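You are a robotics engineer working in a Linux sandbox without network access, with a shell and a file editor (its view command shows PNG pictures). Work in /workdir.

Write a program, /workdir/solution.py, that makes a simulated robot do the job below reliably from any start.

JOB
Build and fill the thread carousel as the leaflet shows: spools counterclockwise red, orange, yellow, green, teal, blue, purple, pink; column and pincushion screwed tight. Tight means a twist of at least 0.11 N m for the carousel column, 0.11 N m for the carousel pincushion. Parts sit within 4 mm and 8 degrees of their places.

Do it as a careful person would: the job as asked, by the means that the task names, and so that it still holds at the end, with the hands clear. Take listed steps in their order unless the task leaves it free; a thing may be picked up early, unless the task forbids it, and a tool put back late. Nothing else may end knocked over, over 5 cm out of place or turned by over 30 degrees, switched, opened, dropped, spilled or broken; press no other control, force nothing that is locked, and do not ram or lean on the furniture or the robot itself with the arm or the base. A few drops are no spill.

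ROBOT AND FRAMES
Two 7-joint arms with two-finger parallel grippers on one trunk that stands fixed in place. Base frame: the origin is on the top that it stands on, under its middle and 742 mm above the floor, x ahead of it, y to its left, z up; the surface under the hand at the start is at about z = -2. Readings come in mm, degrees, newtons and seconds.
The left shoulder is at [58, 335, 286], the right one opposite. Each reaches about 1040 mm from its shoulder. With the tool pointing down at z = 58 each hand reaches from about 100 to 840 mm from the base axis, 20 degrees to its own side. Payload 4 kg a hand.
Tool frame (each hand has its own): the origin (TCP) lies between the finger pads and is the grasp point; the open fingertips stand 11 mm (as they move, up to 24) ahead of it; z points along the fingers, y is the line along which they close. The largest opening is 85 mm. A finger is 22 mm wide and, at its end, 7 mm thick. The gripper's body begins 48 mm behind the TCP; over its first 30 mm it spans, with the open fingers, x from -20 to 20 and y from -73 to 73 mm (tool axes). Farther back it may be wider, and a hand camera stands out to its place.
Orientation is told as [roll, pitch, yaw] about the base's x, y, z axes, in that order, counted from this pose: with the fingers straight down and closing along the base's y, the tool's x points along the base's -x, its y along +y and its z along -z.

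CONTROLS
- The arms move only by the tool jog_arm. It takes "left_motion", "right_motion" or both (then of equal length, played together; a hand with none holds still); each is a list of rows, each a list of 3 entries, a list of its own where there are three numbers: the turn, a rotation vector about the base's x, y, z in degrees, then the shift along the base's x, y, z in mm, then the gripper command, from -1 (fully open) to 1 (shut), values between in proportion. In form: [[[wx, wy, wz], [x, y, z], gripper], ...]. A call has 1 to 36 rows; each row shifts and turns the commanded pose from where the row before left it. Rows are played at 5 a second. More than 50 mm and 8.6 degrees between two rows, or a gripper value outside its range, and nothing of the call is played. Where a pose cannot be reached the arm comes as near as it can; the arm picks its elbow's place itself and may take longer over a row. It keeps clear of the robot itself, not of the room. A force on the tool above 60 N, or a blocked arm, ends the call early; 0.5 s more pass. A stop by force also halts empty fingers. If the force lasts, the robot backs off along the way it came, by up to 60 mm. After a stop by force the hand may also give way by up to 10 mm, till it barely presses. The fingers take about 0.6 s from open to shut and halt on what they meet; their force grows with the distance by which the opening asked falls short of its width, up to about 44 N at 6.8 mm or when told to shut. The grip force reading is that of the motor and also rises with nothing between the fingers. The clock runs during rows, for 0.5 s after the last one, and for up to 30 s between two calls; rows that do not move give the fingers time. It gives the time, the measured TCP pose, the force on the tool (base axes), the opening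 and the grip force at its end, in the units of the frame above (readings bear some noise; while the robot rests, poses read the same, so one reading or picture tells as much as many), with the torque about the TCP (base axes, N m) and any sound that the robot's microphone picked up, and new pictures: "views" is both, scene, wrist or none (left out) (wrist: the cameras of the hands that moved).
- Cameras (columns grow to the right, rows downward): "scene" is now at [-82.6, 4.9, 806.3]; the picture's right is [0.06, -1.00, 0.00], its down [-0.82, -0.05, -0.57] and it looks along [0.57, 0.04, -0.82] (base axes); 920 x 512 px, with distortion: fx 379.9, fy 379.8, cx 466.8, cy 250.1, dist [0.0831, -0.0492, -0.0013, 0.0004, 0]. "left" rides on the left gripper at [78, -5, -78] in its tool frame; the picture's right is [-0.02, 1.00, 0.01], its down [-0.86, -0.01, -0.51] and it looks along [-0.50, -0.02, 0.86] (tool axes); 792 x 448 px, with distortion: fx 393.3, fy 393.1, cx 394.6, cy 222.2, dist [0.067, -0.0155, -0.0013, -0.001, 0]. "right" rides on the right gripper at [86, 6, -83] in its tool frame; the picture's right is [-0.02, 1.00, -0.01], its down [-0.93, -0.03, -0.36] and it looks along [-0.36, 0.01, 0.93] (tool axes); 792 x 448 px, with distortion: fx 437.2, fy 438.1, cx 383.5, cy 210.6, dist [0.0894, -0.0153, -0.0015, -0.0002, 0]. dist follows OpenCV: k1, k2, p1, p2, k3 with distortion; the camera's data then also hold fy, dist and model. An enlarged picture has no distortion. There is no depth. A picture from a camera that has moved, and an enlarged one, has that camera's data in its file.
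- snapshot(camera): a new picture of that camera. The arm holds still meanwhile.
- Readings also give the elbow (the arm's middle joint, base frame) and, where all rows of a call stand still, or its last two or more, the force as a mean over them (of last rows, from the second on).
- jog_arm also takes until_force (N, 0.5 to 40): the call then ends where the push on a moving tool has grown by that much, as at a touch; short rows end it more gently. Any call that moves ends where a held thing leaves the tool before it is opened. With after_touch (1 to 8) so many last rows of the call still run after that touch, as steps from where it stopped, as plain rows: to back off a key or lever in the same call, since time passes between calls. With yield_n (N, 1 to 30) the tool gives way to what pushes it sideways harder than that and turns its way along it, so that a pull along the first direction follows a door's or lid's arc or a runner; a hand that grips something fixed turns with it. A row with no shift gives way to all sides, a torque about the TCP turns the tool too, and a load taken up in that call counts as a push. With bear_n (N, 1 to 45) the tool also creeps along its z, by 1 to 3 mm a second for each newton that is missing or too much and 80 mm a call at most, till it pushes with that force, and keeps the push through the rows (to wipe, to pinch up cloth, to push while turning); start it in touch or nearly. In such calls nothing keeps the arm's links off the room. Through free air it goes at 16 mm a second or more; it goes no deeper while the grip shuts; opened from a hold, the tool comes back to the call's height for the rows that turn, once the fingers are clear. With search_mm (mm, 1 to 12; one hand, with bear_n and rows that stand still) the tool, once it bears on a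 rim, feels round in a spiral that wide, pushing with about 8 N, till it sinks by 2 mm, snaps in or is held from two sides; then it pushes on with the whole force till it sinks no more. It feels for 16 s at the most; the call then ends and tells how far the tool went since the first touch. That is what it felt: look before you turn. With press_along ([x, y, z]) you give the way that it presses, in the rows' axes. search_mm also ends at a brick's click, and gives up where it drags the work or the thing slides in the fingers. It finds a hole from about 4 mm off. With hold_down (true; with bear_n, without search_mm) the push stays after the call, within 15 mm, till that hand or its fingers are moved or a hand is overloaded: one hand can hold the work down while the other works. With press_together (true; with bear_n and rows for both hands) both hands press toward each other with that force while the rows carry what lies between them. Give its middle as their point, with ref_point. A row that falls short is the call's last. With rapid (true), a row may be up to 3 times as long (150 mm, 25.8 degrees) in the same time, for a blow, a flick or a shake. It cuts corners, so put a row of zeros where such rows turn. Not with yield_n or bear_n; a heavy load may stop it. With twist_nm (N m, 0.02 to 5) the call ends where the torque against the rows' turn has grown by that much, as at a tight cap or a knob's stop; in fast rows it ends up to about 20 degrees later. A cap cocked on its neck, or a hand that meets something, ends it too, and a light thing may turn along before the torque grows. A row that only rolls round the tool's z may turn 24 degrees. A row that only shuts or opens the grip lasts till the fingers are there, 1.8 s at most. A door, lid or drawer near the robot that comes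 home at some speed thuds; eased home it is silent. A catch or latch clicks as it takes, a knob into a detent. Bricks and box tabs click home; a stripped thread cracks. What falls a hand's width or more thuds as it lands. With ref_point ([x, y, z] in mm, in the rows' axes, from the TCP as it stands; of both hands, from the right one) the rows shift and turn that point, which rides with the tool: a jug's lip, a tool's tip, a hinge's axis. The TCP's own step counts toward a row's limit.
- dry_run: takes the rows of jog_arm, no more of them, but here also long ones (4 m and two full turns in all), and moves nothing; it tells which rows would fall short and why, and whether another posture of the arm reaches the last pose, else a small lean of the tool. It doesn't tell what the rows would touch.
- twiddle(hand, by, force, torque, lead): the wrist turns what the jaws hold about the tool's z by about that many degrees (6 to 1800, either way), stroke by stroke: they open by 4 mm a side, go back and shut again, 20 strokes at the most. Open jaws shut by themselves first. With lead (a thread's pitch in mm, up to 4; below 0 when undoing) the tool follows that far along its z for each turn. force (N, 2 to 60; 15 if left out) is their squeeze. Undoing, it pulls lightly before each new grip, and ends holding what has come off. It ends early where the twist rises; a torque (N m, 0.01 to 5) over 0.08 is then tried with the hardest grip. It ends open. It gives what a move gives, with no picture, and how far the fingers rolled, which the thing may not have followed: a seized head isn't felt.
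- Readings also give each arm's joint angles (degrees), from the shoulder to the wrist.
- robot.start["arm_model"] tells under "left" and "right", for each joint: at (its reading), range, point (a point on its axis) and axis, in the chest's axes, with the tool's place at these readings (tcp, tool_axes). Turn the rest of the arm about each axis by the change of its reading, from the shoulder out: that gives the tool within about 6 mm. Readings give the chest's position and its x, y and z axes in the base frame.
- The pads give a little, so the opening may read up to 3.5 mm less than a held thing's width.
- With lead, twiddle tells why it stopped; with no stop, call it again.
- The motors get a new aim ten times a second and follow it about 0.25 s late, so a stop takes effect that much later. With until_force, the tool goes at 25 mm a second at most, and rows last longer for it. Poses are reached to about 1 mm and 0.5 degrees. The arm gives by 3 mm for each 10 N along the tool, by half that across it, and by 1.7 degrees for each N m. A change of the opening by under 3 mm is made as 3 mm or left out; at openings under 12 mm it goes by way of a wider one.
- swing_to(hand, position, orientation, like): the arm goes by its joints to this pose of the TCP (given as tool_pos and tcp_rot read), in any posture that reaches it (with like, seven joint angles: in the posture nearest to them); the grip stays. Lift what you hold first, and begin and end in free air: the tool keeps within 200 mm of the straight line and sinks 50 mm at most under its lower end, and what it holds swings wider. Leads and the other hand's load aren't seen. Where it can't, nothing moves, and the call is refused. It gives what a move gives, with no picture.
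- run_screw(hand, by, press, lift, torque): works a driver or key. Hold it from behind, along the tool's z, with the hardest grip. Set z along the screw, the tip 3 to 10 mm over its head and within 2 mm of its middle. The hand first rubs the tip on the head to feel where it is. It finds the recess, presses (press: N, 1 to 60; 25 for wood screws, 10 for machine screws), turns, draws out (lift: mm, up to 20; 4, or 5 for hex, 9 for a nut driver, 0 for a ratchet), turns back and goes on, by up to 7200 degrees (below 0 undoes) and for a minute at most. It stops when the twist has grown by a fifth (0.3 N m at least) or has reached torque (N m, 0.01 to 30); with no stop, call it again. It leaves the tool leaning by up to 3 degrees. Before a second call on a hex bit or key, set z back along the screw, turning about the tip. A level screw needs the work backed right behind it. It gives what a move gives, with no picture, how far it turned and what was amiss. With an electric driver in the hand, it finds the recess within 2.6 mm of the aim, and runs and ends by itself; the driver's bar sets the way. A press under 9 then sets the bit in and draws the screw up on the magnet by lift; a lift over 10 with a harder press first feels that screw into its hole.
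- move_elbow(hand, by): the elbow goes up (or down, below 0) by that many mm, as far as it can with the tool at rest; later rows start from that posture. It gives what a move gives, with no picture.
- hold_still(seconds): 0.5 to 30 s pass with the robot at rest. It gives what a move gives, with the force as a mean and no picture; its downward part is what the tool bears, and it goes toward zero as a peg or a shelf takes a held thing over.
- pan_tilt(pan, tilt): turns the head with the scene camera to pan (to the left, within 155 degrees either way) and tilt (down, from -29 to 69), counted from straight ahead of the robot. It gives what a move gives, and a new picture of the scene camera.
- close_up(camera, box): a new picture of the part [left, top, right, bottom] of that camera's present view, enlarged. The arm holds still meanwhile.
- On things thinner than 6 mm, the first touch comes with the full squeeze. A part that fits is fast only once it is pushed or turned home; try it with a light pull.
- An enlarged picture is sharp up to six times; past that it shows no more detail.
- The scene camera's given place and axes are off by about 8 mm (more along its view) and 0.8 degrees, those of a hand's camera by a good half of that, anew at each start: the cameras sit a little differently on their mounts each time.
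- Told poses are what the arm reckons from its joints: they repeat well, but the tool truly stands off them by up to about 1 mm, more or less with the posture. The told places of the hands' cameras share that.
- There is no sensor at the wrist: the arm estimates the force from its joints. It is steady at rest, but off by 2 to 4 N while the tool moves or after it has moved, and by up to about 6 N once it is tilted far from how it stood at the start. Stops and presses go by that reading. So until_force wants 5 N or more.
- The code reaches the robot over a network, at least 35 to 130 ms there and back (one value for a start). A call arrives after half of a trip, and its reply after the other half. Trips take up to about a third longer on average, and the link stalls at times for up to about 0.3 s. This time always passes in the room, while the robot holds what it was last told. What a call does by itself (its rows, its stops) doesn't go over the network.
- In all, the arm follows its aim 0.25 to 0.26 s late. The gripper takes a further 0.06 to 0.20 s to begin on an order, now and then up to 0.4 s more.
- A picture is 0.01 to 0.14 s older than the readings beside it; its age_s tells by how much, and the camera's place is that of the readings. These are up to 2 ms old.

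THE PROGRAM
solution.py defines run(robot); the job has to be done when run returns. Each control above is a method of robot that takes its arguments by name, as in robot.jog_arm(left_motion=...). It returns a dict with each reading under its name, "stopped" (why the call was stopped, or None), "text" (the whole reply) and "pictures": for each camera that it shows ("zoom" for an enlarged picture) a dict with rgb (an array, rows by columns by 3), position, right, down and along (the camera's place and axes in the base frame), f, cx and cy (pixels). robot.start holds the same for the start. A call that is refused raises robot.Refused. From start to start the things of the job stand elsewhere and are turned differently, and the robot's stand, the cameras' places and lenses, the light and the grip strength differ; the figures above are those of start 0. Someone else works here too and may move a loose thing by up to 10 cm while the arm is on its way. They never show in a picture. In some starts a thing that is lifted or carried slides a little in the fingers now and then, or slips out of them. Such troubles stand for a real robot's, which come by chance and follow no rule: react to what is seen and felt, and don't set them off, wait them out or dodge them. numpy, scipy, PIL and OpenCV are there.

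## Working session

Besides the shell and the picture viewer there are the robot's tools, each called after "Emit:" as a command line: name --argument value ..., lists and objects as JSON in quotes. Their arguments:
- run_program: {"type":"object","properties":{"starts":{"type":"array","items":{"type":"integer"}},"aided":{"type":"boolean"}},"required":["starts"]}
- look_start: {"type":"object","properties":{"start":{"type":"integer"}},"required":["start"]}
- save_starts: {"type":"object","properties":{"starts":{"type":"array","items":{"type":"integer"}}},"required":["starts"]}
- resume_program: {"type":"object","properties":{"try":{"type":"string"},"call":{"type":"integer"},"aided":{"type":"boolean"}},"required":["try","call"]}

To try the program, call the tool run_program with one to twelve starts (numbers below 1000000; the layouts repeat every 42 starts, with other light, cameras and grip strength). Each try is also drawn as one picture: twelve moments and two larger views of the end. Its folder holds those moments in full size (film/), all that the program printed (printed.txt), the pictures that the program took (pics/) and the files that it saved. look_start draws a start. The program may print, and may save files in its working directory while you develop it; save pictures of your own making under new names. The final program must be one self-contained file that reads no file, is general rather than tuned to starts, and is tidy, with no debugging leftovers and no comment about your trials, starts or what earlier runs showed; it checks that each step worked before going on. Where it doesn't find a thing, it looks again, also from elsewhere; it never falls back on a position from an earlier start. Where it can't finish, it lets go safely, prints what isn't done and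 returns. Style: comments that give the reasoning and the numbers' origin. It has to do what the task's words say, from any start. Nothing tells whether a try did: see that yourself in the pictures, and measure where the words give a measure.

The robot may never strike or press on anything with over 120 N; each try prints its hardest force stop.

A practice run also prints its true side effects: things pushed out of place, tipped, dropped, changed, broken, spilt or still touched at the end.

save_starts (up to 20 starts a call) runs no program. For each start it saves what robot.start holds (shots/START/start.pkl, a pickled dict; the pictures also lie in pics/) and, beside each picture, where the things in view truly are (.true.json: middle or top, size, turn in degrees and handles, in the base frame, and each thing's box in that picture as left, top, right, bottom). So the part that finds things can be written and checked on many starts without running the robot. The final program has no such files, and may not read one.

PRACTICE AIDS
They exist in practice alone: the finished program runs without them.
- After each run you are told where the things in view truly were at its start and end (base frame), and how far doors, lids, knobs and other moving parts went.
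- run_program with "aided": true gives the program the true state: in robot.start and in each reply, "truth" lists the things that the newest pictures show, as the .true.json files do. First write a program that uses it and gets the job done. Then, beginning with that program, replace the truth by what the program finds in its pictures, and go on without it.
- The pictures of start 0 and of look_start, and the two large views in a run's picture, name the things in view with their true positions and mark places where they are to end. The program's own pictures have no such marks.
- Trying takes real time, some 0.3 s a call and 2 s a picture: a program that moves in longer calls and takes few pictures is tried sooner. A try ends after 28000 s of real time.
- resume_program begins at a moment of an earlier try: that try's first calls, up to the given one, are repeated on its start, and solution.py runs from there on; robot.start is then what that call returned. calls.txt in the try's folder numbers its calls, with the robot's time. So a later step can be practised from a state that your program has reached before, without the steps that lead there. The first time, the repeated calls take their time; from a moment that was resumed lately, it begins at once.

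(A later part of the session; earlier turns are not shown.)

```bash
cd /workdir && cat src/55_find* src/60_plan*
```

```text
# ---------------------------------------------------------------- finding the parts

def relocate(pictures, part, span, depth, others=()):
    """Finds an upright part again, up to `span` mm aside and `depth` higher or lower."""
    guesses = [part.pose.shifted(UP * z) for z in np.linspace(-depth, depth, 2 * int(depth / 4) + 1) if depth >= 4]
    return locate(pictures, part.shape, guesses or [part.pose], span, others=others, tilt=3.0, height=depth)


def find_large(wide, shape, z, pictures=(), leans=(0,)):
    """Finds the base or a turntable anywhere in the wide picture: first its disc, then its pins."""
    turns = [turn(level(b) * lean) for lean in leans for b in range(0, 360 if lean else 1, 30)]
    guesses = [Pose([x, y, z - shape.lowest(R)], R)
               for R in turns for x in range(350, 700, 100) for y in range(-500, 501, 100)]
    leeway = 3.0 + max(leans) / 3
    disc = locate([wide], shape, guesses, 60, best=len(turns), tilt=leeway, height=leeway).pose
    guesses = [disc.spun(yaw) for yaw in range(0, shape.period or 1, 3)]
    return locate([wide, *best_views(pictures, disc.p)], shape, guesses, 10, tilt=10.0, height=leeway)


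def find_turntables(wide, pictures, shapes, z):
    """Those of the turntables that show, flat on the mat or else leaning on something."""
    for shape in shapes:
        fit = find_large(wide, shape, z, pictures)
        if fit.score < 0.35:
            fit = max(fit, find_large(wide, shape, z, pictures, (14, 28, 42)), key=evidence)
        log(f"   {shape.name} {fit.score:.2f} {fit.pose.p} tilt {fit.pose.tilt:.0f}", level=2) #DEV
        if fit.score > 0.27:
            yield Part(shape, fit.pose)


def find_furniture(wide, z):
    """The mat and the leaflet's easel, given the height of the mat."""
    found = []
    for wire, height, ahead, aside, yaws in ((MAT, z, (420, 600), (-140, 200), range(-14, 15)),
                                             (EASEL, z - MAT_THICKNESS, (190, 400), (-140, 160), range(-26, 27, 2))):
        guesses = [Pose([x, y, height], turn(UP * yaw))
                   for x in range(*ahead, 40) for y in range(*aside, 45) for yaw in yaws]
        fit = locate([wide], wire, guesses, 25, 2.5, 5, tilt=0.01, height=0.01)
        if fit.score < 0.15:
            raise Trouble(f"the {wire.name} is not in view")
        log(wire.name, round(fit.score, 2), fit.pose.p) #DEV
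        found.append(Part(wire, fit.pose))
    return found


def busy_spots(picture, bench, known):
    """Places on the bench, other than on the known parts, where edges run in many directions."""
    shrink, z = 2, bench.mat.pose.p[2] + 8
    field = picture.strokes(shrink, 4 * FAINT).copy()
    pixels = np.dstack(np.meshgrid(*map(np.arange, field.shape[1::-1]))) * shrink
    places = picture.on_level(pixels, z)
    scale = picture.scale(picture.on_level(picture.size / 2, z)) / shrink
    for part in [*known, bench.easel]:
        ahead = part.skin[picture.eye.into(part.skin)[:, 2] > 20]
        if len(ahead):
            hull = cv2.convexHull((picture.project(ahead) / shrink).round().astype(np.int32))
            cv2.fillConvexPoly(field, hull, (0, 0))
            cv2.polylines(field, [hull], True, (0, 0), int(5 * scale) + 1)
    field[bench.off_mat(places) > 130] = 0
    # Along a straight edge the strokes agree; round a small part they cancel.
    busy = cv2.GaussianBlur(norm(field), (0, 0), 8 * scale) - norm(cv2.GaussianBlur(field, (0, 0), 8 * scale))
    peaks = (busy > 0.08) & (busy == cv2.dilate(busy, np.ones((int(20 * scale) | 1,) * 2)))
    peaks &= (np.minimum(pixels, picture.size - pixels) > 12 * scale * shrink).all(2)
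    return [(strength, picture, pixel) for strength, pixel in zip(busy[peaks], pixels[peaks])]


def stances(shape):
    """The ways other than upright in which a part comes to rest: on its side, leaning on something, or on its head."""
    count = int(np.clip(shape.reach / 2, 8, 24))
    lying = [turn(level(b) * 90) for b in np.arange(0, 180 if shape.reversible else 360, 180 / count)]
    tilts = {COLUMN: (), RING: (15, 30), THIMBLE: (25, 50, 180), CUSHION: (20, 140, 180)}.get(shape, (25, 50))
    return lying + [turn(level(b) * tilt) for tilt in tilts for b in range(0, 360 if tilt < 180 else 1, 30)]


def evidence(fit):
    """How strongly a fit speaks for its shape. Chance puts a good share of any lines on edges,
    the more so the smaller the shape and the fewer the whole views of it."""
    views = fit.length / fit.shape.line_length + 1e-3
    return (fit.score - 0.15) * np.sqrt(fit.shape.reach) - 0.85 / views


def best_views(pictures, point, others=()):
    """The pictures that show the point past the other parts, one for each camera place."""
    views = {}
    for picture in sorted(pictures, key=lambda picture: angle(picture.eye.axis, point - picture.eye.p)):
        if len(views) < 3 and picture.sees(ball(point, 12), others).mean() > 0.5:
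            views.setdefault(tuple(picture.eye.p.round()), picture)
    return list(views.values())


def settle(picture, pictures, shape, pose, bench, others):
    """Makes a resting pose of one that fits this picture, with the other pictures deciding on
    its depth, and on whether the part is upright after all or the other way round."""
    part = Part(shape, pose)
    views = best_views(pictures, part.middle, bench.built) or [picture]
    stands = [(np.eye(3), 1.0, 1.15)]
    if pose.tilt > 3:
        stands.append((pose.R, 15.0, 1.0))
    if pose.tilt > 60 and not shape.reversible or shape is CUSHION:
        stands.append((pose.R @ DOWN, 15.0, 1.0))
    best, most = Fit(shape, pose), 0.0
    for (R, tilt, odds), floor in itertools.product(stands, bench.levels(part)):
        rest = picture.on_level(picture.project(part.middle), floor - shape.lowest(R) + R[2] @ shape.middle)
        height = 3.0 if bench.raised(part) else 0.2 + tilt / 10
        joint = refine(views, shape, Pose(rest - R @ shape.middle, R), 3.0, tilt, height, others)
        # The cameras disagree by up to a millimetre, so each picture scores by itself.
        each = [refine([view], shape, joint.pose, 1.0, 1.0, 0.2, others) for view in views]
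        length = sum(fit.length for fit in each)
        score = sum(fit.score * fit.length for fit in each) / (length + 1e-9)
        if score * odds > most:
            best, most = Fit(shape, joint.pose, score, length), score * odds
    return best


def identify(picture, pixel, floor, pictures, shapes, bench, others, upright=False):
    """The likeliest of the shapes near this pixel and on about this floor, judged in all pictures."""
    fits = []
    for shape in shapes:
        guesses = []
        for R in [np.eye(3)] + ([] if upright else stances(shape)):
            middle = picture.on_level(pixel, floor - shape.lowest(R) + R[2] @ shape.middle)
            guesses.append(Pose(middle - R @ shape.middle, R))
        for group in filter(None, (guesses[:1], guesses[1:])):
            fits.append(locate([picture], shape, group, 6 + shape.reach, 1.3, 5, others, tilt=15.0, height=2.0))
    likely = [fit for fit in sorted(fits, key=evidence)[-3:] if fit.score > 0.25]
    return max((settle(picture, pictures, fit.shape, fit.pose, bench, others) for fit in likely),
               key=evidence, default=Fit(fits[0].shape, fits[0].pose))


def floors_at(picture, pixel, bench, shelves):
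    """The heights on which something seen at this pixel may lie: the bench's, and those of the `shelves`."""
    floors = {round(bench.floor(picture.on_level(pixel, bench.mat.pose.p[2] + 8)), 1)}
    for part in shelves:
        top = part.pose.out(UP * TOPS[part.shape])
        if norm(picture.on_level(pixel, top[2] + 8) - top) < part.shape.radius + 5:
            floors.add(round(top[2]))
    return [floor for floor in floors if picture.sees(ball(picture.on_level(pixel, floor + 8), 8), shelves).any()]


def find_parts(pictures, wanted, bench, known, faintest=0.4):
    """Finds as many of the wanted shapes as show: first those that plainly stand upright,
    then the rest, and last the faint ones and those that have fallen onto the known parts."""
    wanted, found = list(wanted), []
    for upright, needed, shelves in ((True, 1.0, []), (False, 0.55, []), (False, faintest, known)):
        if not wanted:
            break
        shelves, others, fits = [part for part in shelves if part.shape in TOPS], known + found, []
        views = [picture.without(known) for picture in pictures] if shelves else pictures
        spots = [spot for view in views for spot in busy_spots(view, bench, set(others) - set(shelves))]
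        for _, view, pixel in sorted(spots, key=lambda spot: -spot[0]):
            if not any(evidence(fit) > 1.0 and covers(view, fit, pixel) for fit in fits):
                fits += [identify(view, pixel, floor, views, dict.fromkeys(wanted), bench, others + [bench.mat], upright)
                         for floor in floors_at(view, pixel, bench, shelves)]
        for fit in sorted(fits, key=evidence, reverse=True):
            part = Part(fit.shape, fit.pose)
            part.fit=fit #DEV
            refuted = [other for other in bench.missed if other.shape is fit.shape]
            if (fit.shape in wanted and evidence(fit) > needed
                    and gap(part, known + found + refuted) > -2 and not bench.sunk(part)):
                wanted.remove(fit.shape)
                found.append(part)
        DEBUG and log(upright,needed,len(spots),len(fits),len(found),['%s %.2f %s'%(f.shape.name[:4],evidence(f),f.pose.p.round()) for f in fits if evidence(f)>.3 and gap(Part(f.shape,f.pose), known+found) > -2]) #DEV
    return found


def covers(picture, fit, pixel):
    hull = cv2.convexHull(picture.project(fit.pose.out(fit.shape.skin)).astype(np.float32))
    return cv2.pointPolygonTest(hull, tuple(map(float, pixel)), True) > -3


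def colour_at(picture, points, others):
    """The median colour of those of the points that show, or None."""
    u, v = picture.project(points[picture.sees(points, others)]).round().astype(int).T
    return np.median(picture.rgb[v, u], 0) + 1.0 if len(u) > 20 else None


# The shares of red, green and blue in each spool's label and thread, against the grey mat.
COLOURS = {"red": [(55, 22, 23), (67, 17, 16)], "orange": [(46, 33, 21), (62, 27, 11)],
           "yellow": [(39, 37, 24), (50, 39, 11)], "green": [(29, 41, 30), (29, 45, 26)],
           "teal": [(21, 39, 40), (20, 41, 39)], "blue": [(24, 30, 46), (23, 29, 48)],
           "purple": [(34, 24, 42), (36, 22, 42)], "pink": [(35, 31, 34), (45, 27, 28)]}


def tints(pictures, spool, bench):
    """These shares as seen on a spool, averaged over the views; nan for a surface that does not show well."""
    around = level(np.arange(0, 360, 10))
    label = np.vstack([np.c_[around * r + UP * 44.3, 0 * around + UP] for r in (7.5, 9.5)])
    thread = np.vstack([np.c_[around * 14.6 + UP * z, around] for z in range(10, 35, 3)])
    mat = bench.mat.pose.out([(x, y, 0) for x in range(-130, 131, 10) for y in range(-360, 361, 10)])
    shares = [], []
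    for picture in best_views(pictures, spool.middle, bench.built):
        grey = colour_at(picture, mat, [part for part in bench.parts if part.shape.radius > 30])
        for surface, found in zip((label, thread), shares):
            points, normals = spool.pose.out(surface[:, :3]), surface[:, 3:] @ spool.pose.R.T
            facing = (unit(picture.eye.p - points) * normals).sum(1) > 0.2
            colour = colour_at(picture, points[facing], in_line(picture, SPOOL, spool.pose, bench.parts))
            if colour is not None and grey is not None:
                found.append(100 * colour / grey / (colour / grey).sum())
    return np.array([np.mean(found, 0) if found else np.full(3, np.nan) for found in shares])


def name_colours(pictures, bench):
    """Shares out the colours that are not yet on the carousel among the loose spools."""
    spools = [part for part in bench.loose if part.shape is SPOOL]
    names = [name for name in COLOURS if name not in [part.colour for part in bench.built]]
    cost = np.zeros((len(spools), len(names)))
    for row, spool in zip(cost, spools):
        # What faces up is lit like the mat; what faces sideways takes on the table's colour.
        weights = (1.0, 0.4) if spool.pose.tilt < 45 else (0.0, 1.0)
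        row += np.nansum(norm(tints(pictures, spool, bench) - [COLOURS[name] for name in names]) * weights, 1)
    for i, j in zip(*linear_sum_assignment(cost)):
        spools[i].colour = names[j]
        spools[i].margin, spools[i].cost = np.delete(cost[i], j).min(initial=99) - cost[i, j], dict(zip(names, cost[i])) #DEV

# ---------------------------------------------------------------- planning

# Where the pads take each part: its width there, the height of the spot on its axis that lies
# between them, and how far the fingertips go past that spot. The column's tip stays 3 mm off the palm.
HOLDS = {RING: (34, 6, 3.5), LARGE: (36, 20, 8), SPOOL: (31, 24, 8), COLUMN: (26, 43, 6), SMALL: (36, 19, 7),
         BOBBIN: (21, 6, 3.5), THIMBLE: (19, 11, 6), COLLAR: (22, 8, 5), CUSHION: (46, 11, 8)}
MOST_LEAN = 53.0                   # degrees; beyond this the hand comes down to the mat
SHOVE, SHOVE_OPENING = 42.0, 50.0  # mm: brings a part out from under the rim, and lets the fingers pass it


def span(shape, held):
    """The width between the pads of a part that has this pose in the tool frame."""
    return shape.height if abs(held.axis[1]) > 0.9 else HOLDS[shape][0]


def held_straight(shape):
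    """The pose in the tool frame of a part that is held along its axis."""
    width, spot, depth = HOLDS[shape]
    return Pose(UP * (spot - depth + tip_reach(width)), DOWN)


def rests(arm, shape, held):
    """The poses, on a floor at the origin, in which a part held like this can be let go so that it ends
    on its foot. If the hand needs the room, it may be tilted up to 25 degrees short of toppling."""
    back = -held.inverse().axis
    most = np.clip(np.degrees(np.arctan2(2 * shape.radius, shape.height)) - 25, 0, angle(back, UP))
    hand = corners(arm.boxes(span(shape, held)))
    poses = [resting(shape, turn(unit(swing(back, UP)) * tilt)) for tilt in (0, most / 2, most)]
    return [pose for pose in poses if angle(pose.R @ back, UP) < MOST_LEAN
            and (pose @ held.inverse()).out(hand)[:, 2].min() > 1.0]


def resting(shape, R):
    return Pose(UP * (0.3 - shape.lowest(R)) - (R @ shape.middle) * [1, 1, 0], R)


def grips(arm, part, tight):
    """Tool poses that would hold the part, each with a cost. A grip along its axis costs under 10,
    a slanted one from which it can be stood up under 30; with the rest it can only be laid elsewhere."""
    shape = part.shape
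    _, spot, depth = HOLDS[shape]
    tilt = part.pose.tilt if part.pose.tilt > 3 else 0.0
    R = turn(UP * bearing(part.pose.axis)) @ turn([0, tilt, 0])
    frames = [Pose(part.pose.out(UP * spot) - R[:, 2] * spot, R @ turn(UP * roll)) for roll in range(0, 360, 10)]
    slants = [0] + [sign * s for s in (10, 20, 30, 38, 45, 52, 60, 75, 90, 105, 120, 135) for sign in (1, -1)]
    holds = [(slant, Pose(UP * spot, turn([0, slant, 0]) @ DOWN)) for slant in slants]
    if shape.height < WIDEST - 20:  # a part that has rolled up against something is still free at its ends
        holds += [(150, Pose(shape.middle, turn([side, 0, 0]))) for side in (90, -90)]
    offsets = itertools.product((0, 3, -3, 6, -6) if tilt or tight else [0], (0, 1.5, 3, 5))
    for (aside, shallow), (slant, hold) in itertools.product(offsets, holds):
        grip = hold @ Pose([aside, 0, depth - shallow - tip_reach(span(shape, hold.inverse()))])
        tools = [tool for tool in (frame @ grip for frame in frames) if -tool.R[2, 2] > np.cos(np.radians(MOST_LEAN))
                 and abs(tool.R[2, 1]) < (0.1 if slant and not tight else 0.6)]
        if tools and shallow < depth:
            upright = abs(slant) < 150 and rests(arm, shape, grip.inverse())
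            cost = (0 if not slant else 10 + (abs(slant) + upright[0].tilt) / 10 if upright
                    else 30 + abs(abs(slant) - 90) / 10)
            yield from ((cost + abs(aside) / 3 + shallow / 2 + 2 * abs(tool.R[2, 1]), tool) for tool in tools)


def plan_grasp(arm, part, bench, others, tight=False):
    """The cheapest grip that the arm reaches with room to come in: cost, tool pose and opening, or None."""
    # Roomy first: (extra cost, gap beside each pad, distance from other parts).
    # In a `tight` place the fingers may just brush by: their boxes are up to 2 mm too thick.
    margins = [(0, 7, 6.0), (1, 5, 3.0), (3, 3, 1.0)] + [(25, 2, 0.0), (50, 1.7, -2.0)] * tight
    options = []
    for cost, tool in grips(arm, part, tight):
        ease = min(arm.ease(tool), arm.ease(tool.shifted(-50 * tool.axis)))
        if ease > 0.2:
            cost += 1.5 * max(1.5 - ease, 0) + abs(arm.posture(tool)[3]) / 200
            cost += 2.5 * sum(norm(tool.p - old.p) < 10 and abs(tool.R[:, 1] @ old.R[:, 1]) > 0.85
                              and angle(tool.axis, old.axis) < 12 for old in bench.balked)
            options += [(cost + extra, tool, play, spare) for extra, play, spare in margins]
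    for cost, tool, play, spare in sorted(options, key=lambda option: option[0]):
        width = span(part.shape, tool.inverse() @ part.pose)
        boxes = arm.boxes(width + 2 * play)
        if bench.room(tool, finger_boxes(width)) > 0.8 and all(
                bench.room(pose, boxes) > 0.8 and clearance(pose, boxes, others, abs(spare) + 1) > spare
                and clearance(pose, boxes, [part], 2.0) > 1.5
                for pose in (tool.shifted(-back * tool.axis) for back in (0, 12, 28, 50))):
            return cost, tool, width + 2 * play
    return None


def free_spots(part, bench):
    """Places on the mat for this part, the roomiest and nearest first."""
    half = MAT_HALF - min(part.shape.reach + 15, 60)
    spots = bench.mat.pose.out([(x, y, 0) for x in np.linspace(-half[0], half[0], 9)
                                for y in np.linspace(-half[1], half[1], 25)])
    free = np.min([norm((spots - other.middle)[:, :2]) - other.shape.radius for other in bench.besides(part)], 0)
    free = np.minimum(free, norm((spots - bench.built[0].pose.p)[:, :2]) - LARGE.radius - 35) - part.shape.radius
    order = np.argsort(0.06 * norm(spots - part.middle) - np.minimum(free, 55))
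    return spots[order][free[order] > 15]


def plan_rest(arm, bench, next_arms):
    """Where to put the held part down so that one of `next_arms` can take it better: standing if the grip
    allows that, else lying the right way for it, else just as it hangs. Gives the tool pose and opening."""
    part, shape = arm.load, arm.load.shape
    others, opening = bench.besides(part), span(shape, arm.held) + 16
    boxes = arm.boxes(opening)
    righting = swing(-arm.held.inverse().axis, UP)
    lying, hanging = resting(shape, turn(unit(righting) * 90)), resting(shape, turn(righting))
    hanging = hanging.shifted(UP * max(tip_reach(0) + 1 - (hanging @ arm.held.inverse()).p[2], 0))
    for rest in rests(arm, shape, arm.held) + [lying, hanging]:
        turned = [Pose(R=turn(UP * yaw)) @ rest @ arm.held.inverse() for yaw in range(0, 360, 20)]
        for spot in free_spots(part, bench)[:60]:
            for tool in sorted((tool.shifted(spot) for tool in turned), key=arm.strain):
                if all(arm.ease(at) > 0.5 and bench.room(at, boxes) > 0.5 and clearance(at, boxes, others, 9.0) > 8
                       for at in (tool, tool.shifted(UP * 40), tool.shifted(-50 * tool.axis))):
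                    grasps = (plan_grasp(hand, Part(shape, tool @ arm.held), bench, others) for hand in next_arms)
                    if rest is hanging or any(grasp and grasp[0] < (30 if rest is lying else 10) for grasp in grasps):
                        return tool, opening
                    if rest is not lying:
                        break
    raise Trouble(f"there is no room on the mat for the {part}")


def plan_shove(arm, bench, way):
    """The tool pose in which both fingertips touch the large turntable's rim, to slide the carousel
    in this direction, or None. One tip would glance off a rim that spins, and a higher push would tip it."""
    large = next(part for part in bench.built if part.shape is LARGE)
    there = Part(LARGE, large.pose.shifted(way * SHOVE))
    if bench.off_mat(there.middle) > -BASE.radius or bench.headroom(there.skin) < 15:
        return None
    touch = large.pose.p + UP * 4 - way * np.sqrt(LARGE.radius ** 2 - (SHOVE_OPENING / 2) ** 2)
    boxes, tools = arm.boxes(SHOVE_OPENING), []
    for lean, side in itertools.product((0.25, 0.5, 0.8), (1, -1)):
        R = attitude(bearing(-side * way), unit(UP - lean * way))
        tool = Pose(touch - R @ [11 * side, 0, tip_reach(SHOVE_OPENING)], R)
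        if clearance(tool.shifted(-5 * way), boxes, bench.built) > 3 and all(
                arm.ease(at) > 0.3 and clearance(at, boxes, bench.loose, bench.room(at, boxes)) > 1
                for at in (tool.shifted(way * s) for s in np.linspace(-10, SHOVE, 5))):
            tools.append(tool)
    return max(tools, key=arm.ease, default=None)


def margin(arm, tool, bench):
    """The least distance of the hand and its load from all else, up to 15 mm."""
    boxes, others = arm.boxes(arm.opening), bench.besides(arm.load)
    least = clearance(tool, boxes, others, min(15.0, bench.room(tool, boxes)))
    if arm.load and least > -3:
        carried = Part(arm.load.shape, tool @ arm.held)
        least = min(bench.headroom(carried.skin), gap(carried, others, least))
    return least


def plan_lift(arm, bench):
    """Where to lift a part just taken: straight up, unless it has to be drawn out from under something."""
    def worst(end):
        way = arm.way(arm.aim, end, 10.0) + [end.shifted(UP * z) for z in (15, 30, 50)]
        return min(-1.0, *(margin(arm, tool, bench) for tool in way))
    return max((arm.aim.shifted(UP * 18 - arm.aim.axis * [out, out, 0]) for out in (0, 25, 50, 80)), key=worst)


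def plan_route(arm, target, bench):
    """Corner poses from where the hand is to the target, over everything and no higher than need be:
    what slips out of the fingers should not fall far."""
    start = arm.aim
    ends = [(end, margin(arm, end, bench)) for end in (start, target)]
    ease = min(0.0, arm.ease(start), arm.ease(target)) - 0.3

    def free(tool, bend):
        # Near an end the way may be as narrow as it is there.
        wanted = min([14.0] + [least - 1.5 + 0.15 * norm((tool.p - end.p)[:2]) for end, least in ends])
        return arm.stretch(tool) > ease and arm.posture(tool)[2] > bend and margin(arm, tool, bench) >= wanted

    lowest = min(start.p[2], target.p[2])
    # A wrist that comes nearly straight may flip over, so ways that keep it bent come first.
    bent = min(22.0, arm.posture(start)[2] - 3, arm.posture(target)[2] - 3)
    for bend, height in itertools.product((bent, 0), np.arange(lowest, lowest + 400, 15.0)):
        route = [end.shifted(UP * (height - end.p[2])) for end in (start, target) if height > end.p[2]] + [target]
        if all(free(tool, bend) for a, b in zip([start] + route, route) for tool in arm.way(a, b, 14.0)):
            return route
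    raise Trouble(f"the {arm.side} hand has no free way to {target.p.round()}")


def plan_view(arm, point, distance, twist, sideways, bench):
    """A free, reachable tool pose for looking at the point, as near to the one asked for as can be, or None."""
    out = unit((point - arm.shoulder) * [1, 1, 0])
    changes = itertools.product((0, 30, 70, 130), (0, 0.25, -0.25, 0.5, -0.5), (0, 35, -35, 80, -80))
    boxes = arm.boxes(arm.opening)
    for further, inward, more in sorted(changes, key=lambda c: c[0] / 60 + abs(c[1]) * 2 + abs(c[2]) / 50):
        tool = arm.view(point, distance + further, twist + more, unit(UP - inward * out + sideways * np.cross(UP, out)))
        if arm.ease(tool) > 0.6 and clearance(tool, boxes, bench.parts, bench.room(tool, boxes)) > 15:
            return tool
    return None
```

```bash
cd /workdir && cat src/70_job* src/75_handle*
```

```text
# ---------------------------------------------------------------- the job

# The leaflet's steps: the part, its colour, the part that it goes on, and where its foot sits on that.
STEPS = ([(RING, None, BASE, UP * 20), (LARGE, None, BASE, UP * 32)]
         + [(SPOOL, colour, LARGE, level(45 * i) * 68 + UP * 8) for i, colour in enumerate(COLOURS)]
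         + [(COLUMN, None, BASE, UP * 63), (SMALL, None, COLUMN, UP * 50)]
         + [(BOBBIN, None, SMALL, level(b) * 44 + UP * 8) for b in (0, 120, 240)]
         + [(THIMBLE, None, SMALL, level(b) * 44 + UP * 8) for b in (60, 180, 300)]
         + [(COLLAR, None, COLUMN, UP * 78), (CUSHION, None, COLUMN, UP * 94)])
# How far over its seat a part's foot meets the tip of its pin.
ENTRY = {RING: 55, LARGE: 43, SPOOL: 32, COLUMN: 12, SMALL: 56, BOBBIN: 17, THIMBLE: 16, COLLAR: 28, CUSHION: 12}
SCREWED = (COLUMN, CUSHION)
THREAD = 5.5  # mm of a stud's 12 that hold; the rest is a plain lead-in


class Worker:
    """Moves the arms over the bench, and keeps what is known of it up to date."""

    def __init__(self, robot):
        self.robot = robot
        self.arms = [Arm(robot, "left"), Arm(robot, "right")]
        self.head = Camera(robot, "scene")
        self.bench = None
        self.active = None
        self.ready = False

    def travel(self, arm, target):
        """One arm works at a time; the other waits beside the mat, out of the head's view."""
        if self.active is not arm:
            self.park()
            self.active = arm
        arm.move(*plan_route(arm, target, self.bench))

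    def park(self):
        if arm := self.active:
            load = arm.load
            try:
                arm.go_home(*plan_route(arm, arm.home, self.bench))
            except Trouble as trouble:
                log("PARK", trouble, arm.joints, level=0) #DEV
                if load is not arm.load:
                    raise
                # A swing sinks 50 mm at most, so from over the easel it meets nothing.
                arm.loosen()
                arm.go(arm.aim.shifted(UP * (EASEL_HEIGHT + 130 - arm.aim.p[2])))
                arm.unwind()
            self.active = None

    def nearer_arm(self, point):
        return min(self.arms, key=lambda arm: norm(point - arm.shoulder))

    def look(self, arm, points, distance, twist=0.0, sideways=0.0):
        tool = plan_view(arm, points.mean(0), distance, twist, sideways, self.bench)
        if not tool:
            raise Trouble(f"the {arm.side} hand cannot look at {points.mean(0).round()}")
        self.travel(arm, tool)
        arm.raise_elbow()
        return arm.shoot(points)

    def overview(self, pan):
        """The head's picture of the table in front of the robot."""
        self.head.told = camera_pose(self.robot.pan_tilt(pan=pan, tilt=55)["pictures"]["scene"])
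        return self.head.shoot(corners([[100, -500, 0], [740, 560, 0]]) @ turn(UP * pan).T)

    def get_ready(self):
        """Finds base, mat and easel, and works out how the three cameras truly sit."""
        for arm in self.arms:
            arm.go_home(arm.aim.shifted(UP * max(arm.home.p[2] - arm.aim.p[2], 0)))
            log(arm.side, arm.joints) #DEV
        for pan in (0, 20, -20):
            wide = self.overview(pan)
            base = find_large(wide, BASE, MAT_THICKNESS)
            if base.score > 0.4:
                break
        else:
            raise Trouble("the base is not in view")
        base = Part(BASE, Pose(base.pose.p))
        self.bench = Bench(*find_furniture(wide, base.pose.p[2]), base)
        discs = [Part(shape, find_large(wide, shape, base.pose.p[2]).pose) for shape in (LARGE, SMALL)]
        closer = [self.head.shoot(ball(part.middle, part.shape.reach + 15)) for part in [base] + discs]
        seen = [(picture, relocate([picture], part, 8, 20)) for picture, part in zip(closer, [base] + discs)]
        sightings = []
        for arm in self.arms:
            before = base.pose
            self.calibrate_hand(arm, base)
            for disc, sighting in zip(discs, seen[1:]):
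                disc.pose = disc.pose.shifted(base.pose.p - before.p)
                if self.nearer_arm(disc.middle) is arm:
                    fit = relocate([self.look(arm, ball(disc.middle, disc.shape.reach + 25), 280)], disc, 25, 8)
                    log(disc, fit.score, sighting[1].score, fit.pose.p) #DEV
                    if min(fit.score, sighting[1].score) > 0.35:
                        sightings.append((*sighting, fit.pose))
        # The head's camera is set right by the large parts, where the hands have seen them.
        self.head.error, _, miss = calibrate([(*seen[0], base.pose)] + sightings, Pose(), 0.01)
        log("head", self.head.error.p, miss) #DEV
        if pan:
            wide = self.overview(0)
        wide.eye = wide.told @ self.head.error
        self.bench, self.ready = Bench(*find_furniture(wide, base.pose.p[2]), base), True

    def calibrate_hand(self, arm, base):
        """The base, seen from six sides, gives both its own place and the camera's error."""
        views = [(-90, 250, 0), (-30, 230, -0.45), (0, 320, 0), (0, 230, 0), (30, 230, 0.45), (90, 250, 0)]
        for _ in range(3):
            pictures = [self.look(arm, ball(base.pose.out(UP * 25), 95), distance, twist, sideways)
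                        for twist, distance, sideways in views]
            fits = [relocate([picture], base, 35, 25) for picture in pictures]
            error, place = arm.camera.error, base.pose
            for _ in range(2):
                good = [(picture, fit, place) for picture, fit in zip(pictures, fits) if fit.score > 0.4]
                if len(good) < 5:
                    break
                error, shift, miss = calibrate(good, error, 50.0)
                place = place.shifted(shift)
                fits = [refine([picture], BASE, place, 1.0, 0.3, 0.5) for picture in pictures]
            else:
                log(arm.side, error.p, place.p, miss) #DEV
                if miss < 0.4:
                    arm.camera.error, base.pose = error, place
                    return
            fit = relocate([self.look(arm, ball(base.middle, 200), 380)], base, 120, 10)
            base.pose = Pose(fit.pose.p) if fit.score > 0.4 else base.pose
        raise Trouble(f"the {arm.side} camera's views of the base do not agree")

    @property
    def deck(self):
        """The topmost large part of the carousel. It shows best where the axis and the pins are."""
        return [part for part in self.bench.built if part.shape.radius > 30][-1]

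    def on_deck(self):
        """The deck, all that stands on it, and the round parts on its axis."""
        deck = self.deck
        return [part for part in self.bench.built if part is deck or not part.shape.period and (
            deck.pose.into(part.pose.p)[2] > 0 or norm(deck.pose.into(part.pose.p)[:2]) < 10)]

    def seat(self, index):
        """The pose in which this step's part belongs."""
        _, _, host, offset = STEPS[index]
        return next(part for part in self.bench.built if part.shape is host).pose @ Pose(offset)

    def sight(self, pictures, span=10, maybe_hidden=False):
        """Finds the carousel anew: it may have been shifted, and its turntables spin."""
        bench, deck = self.bench, self.deck
        # The deck is fitted as one body with all that stands on it and with the spindle.
        whole = self.on_deck()
        shape = deck.shape.carrying([(part.shape, deck.pose.into(part.pose.p)) for part in whole if part is not deck])
        priors = dict(others=bench.besides(*whole), tilt=0.7, height=1.0)
        before = Pose(deck.pose.p + UP * (bench.mat.pose.p[2] - bench.built[0].pose.p[2]),
                      turn(UP * bearing(deck.pose.R[:, 0])))
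        fit = locate(pictures, shape, [before], span, 1.0, **priors)
        if shape.period and fit.pin_score < 0.3:
            log(f"   pins {fit.pin_score:.2f}", level=2) #DEV
            yaws = np.arange(-shape.period / 2, shape.period / 2, 1.5)
            spun = locate(pictures, shape, [fit.pose.spun(yaw) for yaw in yaws], 2, 1.0, **priors)
            if spun.pin_score > max(0.2, 1.4 * fit.pin_score):
                fit = spun
                fit.pose = self.count_pins(pictures, spun.pose, whole, priors["others"])
        log(f"   sight {deck} {fit.score:.2f} pins {fit.pin_score:.2f} shift {fit.pose.p - deck.pose.p} spin {wrap(bearing(fit.pose.R[:, 0]) - bearing(deck.pose.R[:, 0])):.1f} tilt {fit.pose.tilt:.1f}", level=2) #DEV
        keep_all("sight", pictures, bench, fit=(deck.shape.name, fit.pose.p, fit.pose.R)) #DEV
        if fit.score < 0.28:
            if maybe_hidden:
                return
            raise Trouble("the carousel is not where it was")
        shift, motion = fit.pose.p - deck.pose.p, fit.pose @ deck.pose.inverse()
        for part in bench.built:
            part.pose = motion @ part.pose if part in whole else part.pose.shifted(shift)

    def count_pins(self, pictures, pose, whole, others):
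        """A turntable that spun may have gone on by whole pins: the least such turn with fewest loads amiss."""
        def amiss(pose):
            fits = [refine(pictures, part.shape, pose @ self.deck.pose.inverse() @ part.pose, 1.0, 1.0, 0.5, others)
                    for part in whole]
            return sum(fit.length > 60 and fit.score < 0.25 for fit in fits)
        yaws = sorted(wrap(np.arange(0, 360, self.deck.shape.period)), key=abs)
        return min(map(pose.spun, yaws), key=amiss)

    def survey(self):
        """Finds all loose parts, in the head's pictures and in those of a hand from the other side."""
        bench = self.bench
        wanted = [step[0] for step in STEPS[len(bench.built) - 1:]]
        discs, rest = [shape for shape in wanted if shape.period], [shape for shape in wanted if not shape.period]
        bench.loose = None
        self.park()
        pictures = [self.head.shoot(cell) for cell in bench.cells()]
        wide = self.head.shoot(np.vstack(bench.cells()))
        for twist, faintest in ((0, 0.4), (70, 0.3), (-70, 0.1)):
            for cell in bench.cells():
                arm = self.nearer_arm(cell.mean(0))
                if arm.opening < WIDEST - 5:
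                    arm.jaws(WIDEST)
                pictures.append(self.look(arm, cell, 310, twist - bearing(cell.mean(0) - arm.shoulder)))
            # What has fallen may lie on the carousel or under its rim.
            around = ball(self.deck.pose.p * [1, 1, 0.6], 125)
            pictures += [self.look(self.nearer_arm(around[0]), around, 290, twist / 2 + side, sideways)
                         for side, sideways in ((-90, -0.2), (90, 0.2))]
            self.sight(pictures[-2:], maybe_hidden=True)
            found = list(find_turntables(wide, pictures, discs, bench.mat.pose.p[2]))
            found += find_parts(pictures, rest, bench, bench.built + found, faintest)
            if len(found) == len(wanted):
                break
        else:
            # Perhaps it was a close look that erred.
            bench.missed.clear()
        bench.loose = found
        for part in found:
            bench.orient(part)
        name_colours(pictures, bench)
        log("survey", len(found), "/", len(wanted), len(pictures), "; ".join(f"{p} {p.middle.round()} t{p.pose.tilt:.0f} e{evidence(p.fit):.1f}" for p in found if hasattr(p, 'fit') and (p.pose.tilt > 3 or evidence(p.fit) < .8 or bench.raised(p))), "margin", min([(round(p.margin), p.colour) for p in found if p.colour], default=0)) #DEV
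        keep_all("survey", [wide] + pictures, bench) #DEV


class Handler(Worker):
    """Takes parts up, whatever way they lie."""

    def inspect(self, arm, part):
        """A close look at a part and its neighbours: anything may have been moved since the survey."""
        bench, shape = self.bench, part.shape
        plain = part.pose.tilt < 3 and bench.off_mat(part.middle) < -shape.radius / 2 and not bench.raised(part)
        views = [(170 + shape.reach, 30 * side, 0.3 * side) for side in ([0] if plain else [-1, 1])]
        if not all(plan_view(arm, part.middle, *view, bench) for view in views):
            arm = self.nearer_arm(part.middle)
        pictures = [self.look(arm, ball(part.middle, shape.reach + 40), *view) for view in views]
        others, picture = bench.besides(part) + [bench.mat], pictures[-1]
        fit = locate(pictures[::-1], shape, [part.pose], 10, 1.0, others=others, tilt=10.0, height=2.0)
        if not shape.period:
            fit = settle(picture, pictures, shape, fit.pose, bench, others)
            if not plain or evidence(fit) < 0.6:
                anew = identify(picture, picture.project(part.middle), part.lowest, pictures, [shape], bench, others)
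                fit = max(fit, anew, key=evidence)
        log(f"inspect {part} {fit.score:.2f} moved {fit.pose.out(shape.middle) - part.middle} tilt {fit.pose.tilt:.0f}", level=2) #DEV
        keep_all(f"inspect {part}", pictures, bench, fit=(shape.name, fit.pose.p, fit.pose.R)) #DEV
        # A like part nearby is not this one. In the hand's shadow a faint fit will do, if it is on the spot.
        moved = norm(fit.pose.out(shape.middle) - part.middle)
        if not (moved < 15 and evidence(fit) > 0.2 or moved < 2.5 and fit.score > 0.28):
            bench.missed.append(part)
            raise Trouble(f"the {part} is not where it was")
        before, part.pose = part.pose, fit.pose
        bench.orient(part, before)

    def choose(self, parts, able, tight=False):
        """The arm, the part and the grasp that cost least and stand a close look, or None.
        An arm that is not among the `able` ones would have to pass the part on."""
        for _ in range(3):
            pairs = [(max(grasp[0], 12 * (arm not in able)) + 1.5 * (arm is not self.active)
                      + norm(part.middle - arm.shoulder) / 150, arm, part) for part in parts for arm in self.arms
                     if (grasp := plan_grasp(arm, part, self.bench, self.bench.besides(part), tight))]
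            if not pairs:
                break
            _, arm, part = min(pairs, key=lambda pair: pair[0])
            self.inspect(arm, part)
            if grasp := plan_grasp(arm, part, self.bench, self.bench.besides(part), tight):
                return arm, part, grasp
        return None

    def pick(self, arm, part, grasp):
        """Takes the part and lifts it. Tells whether it is held along its axis."""
        bench, shape = self.bench, part.shape
        cost, tool, opening = grasp
        arm.jaws(opening)
        back = tip_reach(opening) - tool.into(part.skin)[:, 2].min() + 14
        self.travel(arm, tool.shifted(-back * tool.axis))
        # A last look, from just above it.
        picture = arm.shoot(ball(part.middle, shape.reach + 12))
        fit = locate([picture], shape, [part.pose], 8, 0.8, others=bench.besides(part), tilt=1.0, height=0.3)
        moved = fit.pose.out(shape.middle) - part.middle
        log(f"pick {part} {arm.side} cost {cost:.1f} open {opening} score {fit.score:.2f} moved {moved}", level=2) #DEV
        keep_all(f"pick {part}", [picture], bench, fit=(shape.name, fit.pose.p, fit.pose.R)) #DEV
        if fit.score < 0.25 or norm(moved) > 4:
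            raise Trouble(f"the {part} is not where it was")
        tool, part.pose = tool.shifted(moved), part.pose.shifted(moved)
        if arm.feel(tool) > 2.5:
            log(f"   short {arm.tool.p - tool.p} F {arm.force}", level=2) #DEV
            bench.balked.append(tool)
            arm.move(arm.aim.shifted(-back * tool.axis))
            raise Trouble(f"the fingers met something on the way to the {part}")
        arm.jaws(0)
        log(f"   grip {arm.opening} at {arm.tool.p - tool.p} F {arm.force}", level=2) #DEV
        # The pads give, so the opening reads up to 3.5 mm under the width.
        held = arm.tool.inverse() @ part.pose
        if not -5.5 < arm.opening - span(shape, held) < 3:
            bench.balked.append(tool)
            arm.jaws(opening)
            arm.move(arm.aim.shifted(-back * tool.axis))
            raise Trouble(f"the fingers did not close on the {part}")
        arm.load, arm.held = part, held
        arm.move(plan_lift(arm, bench), stride=8.0)
        return angle(arm.held.axis, -UP) < 6

    def gauge(self, arm):
        """Sees how the part sits in the fingers, where it may have slid or swung."""
        part = arm.load
        picture = arm.shoot(ball(part.middle, part.shape.reach + 8))
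        # The pads hold it in their middle.
        centred = part.pose.shifted(-arm.tool.R[:, 1] * arm.tool.into(part.middle)[1])
        guesses = [centred.turned(arm.tool.R[:, 1] * swung, part.middle).shifted(UP * slid)
                   for swung in (0, -6, 6, -14, 14) for slid in (0, -3, 3, -7, -12, -18)]
        fit = refine([picture], part.shape, centred, 1.5, tilt=4.0, height=2.0)
        shifted = locate([picture], part.shape, guesses, 6, 0.7, 4, tilt=8.0, height=4.0)
        if shifted.score > 1.15 * fit.score:
            fit = shifted
        held = arm.tool.inverse() @ fit.pose
        log(f"   gauge {fit.score:.2f} foot {held.p} change {held.p - arm.held.p} lean {swing(-UP, held.axis)[:2]}", level=2) #DEV
        keep_all(f"gauge {part}", [picture], self.bench, fit=(part.shape.name, fit.pose.p, fit.pose.R), tool=(arm.tool.p, arm.tool.R)) #DEV
        if fit.score > 0.25:
            arm.held, part.pose = held, fit.pose

    def let_go(self, arm, opening):
        """Opens the fingers and draws them back until they are clear of the part."""
        part, arm.load = arm.load, None
        arm.jaws(opening)
        back = tip_reach(opening) - arm.tool.into(part.skin)[:, 2].min() + 16
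        arm.move(arm.aim.shifted(-back * arm.aim.axis), stride=12.0)

    def put_down(self, arm, next_arms):
        self.gauge(arm)
        tool, opening = plan_rest(arm, self.bench, next_arms)
        log(f"put down {arm.load} at {(tool @ arm.held).p} tilt {(tool @ arm.held).tilt:.0f} tool {tool.axis}") #DEV
        self.travel(arm, tool.shifted(UP * 16))
        arm.feel(tool)
        log(f"   at {arm.tool.p - tool.p} F {arm.force} joints {arm.joints}", level=2) #DEV
        self.let_go(arm, opening)

    def set_aside(self, part, tight=False):
        """Moves the part to a free place. Tells whether there was room to take it."""
        if chosen := self.choose([part], self.arms, tight):
            self.pick(*chosen)
            self.put_down(chosen[0], self.arms)
        return bool(chosen)

    def clear_round_base(self):
        """What would be left under the large turntable's rim, or too close beside it, is moved out first.
        Beside the finished carousel it is the hand's body that needs the room, no longer just a finger."""
        for part in list(self.bench.loose):
            apart = norm((part.middle - self.deck.middle)[:2]) - LARGE.radius
            needed = max(part.shape.radius + 6, 32 if part.shape in (SPOOL, COLUMN) else 50)
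            if apart < needed and part.shape is not LARGE and not self.set_aside(part):
                self.make_room(part)
                if not self.set_aside(part, tight=True):
                    raise Trouble(f"the {part} is hemmed in")

    def make_room(self, part):
        """Moves what keeps the hands from this part: a loose neighbour, or else the carousel.
        Tells whether anything was moved."""
        bench = self.bench
        if any(plan_grasp(arm, part, bench, bench.built) for arm in self.arms):
            neighbours = sorted(set(bench.loose) - {part}, key=lambda other: part.distance(other.skin).min())
            return any(self.set_aside(other) for other in neighbours[:3])
        if self.deck.shape.period and not bench.raised(part) and gap(part, bench.built, 70.0) < 70:
            for aside, arm in itertools.product((0, 30, -30, 60, -60, 90, -90), self.arms):
                way = level(bearing(self.deck.middle - part.middle) + aside)
                if tool := plan_shove(arm, bench, way):
                    return self.shove(arm, tool, way)
        return False

    def shove(self, arm, tool, way):
        """Slides the carousel along the mat, or first moves what is in its way."""
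        there = self.deck.middle + way * SHOVE
        for part in self.bench.loose:
            if (part.middle - there) @ way > 0 and norm((part.skin - there)[:, :2]).min() < LARGE.radius + 22:
                return self.set_aside(part)
        arm.jaws(SHOVE_OPENING)
        self.travel(arm, tool.shifted(UP * 30 - way * 10))
        if arm.feel(tool.shifted(-way * 10)) > 2.5:
            raise Trouble("the fingers met something on the way to the carousel's rim")
        # The carousel slides at about 10 N; three times that means that it has met something.
        arm.go(tool.shifted(way * SHOVE), stride=6.0, until_force=30)
        moved = way * max((arm.tool.p - tool.p) @ way, 0)
        log(f"SHOVE {moved} F {arm.force}") #DEV
        for part in self.bench.built:
            part.pose = part.pose.shifted(moved)
        arm.move(arm.aim.shifted(UP * 10 - way * 15), stride=8.0)
        self.sight([self.look(arm, ball(self.deck.middle, self.deck.shape.reach + 20), 250)], 25)
        return True
```

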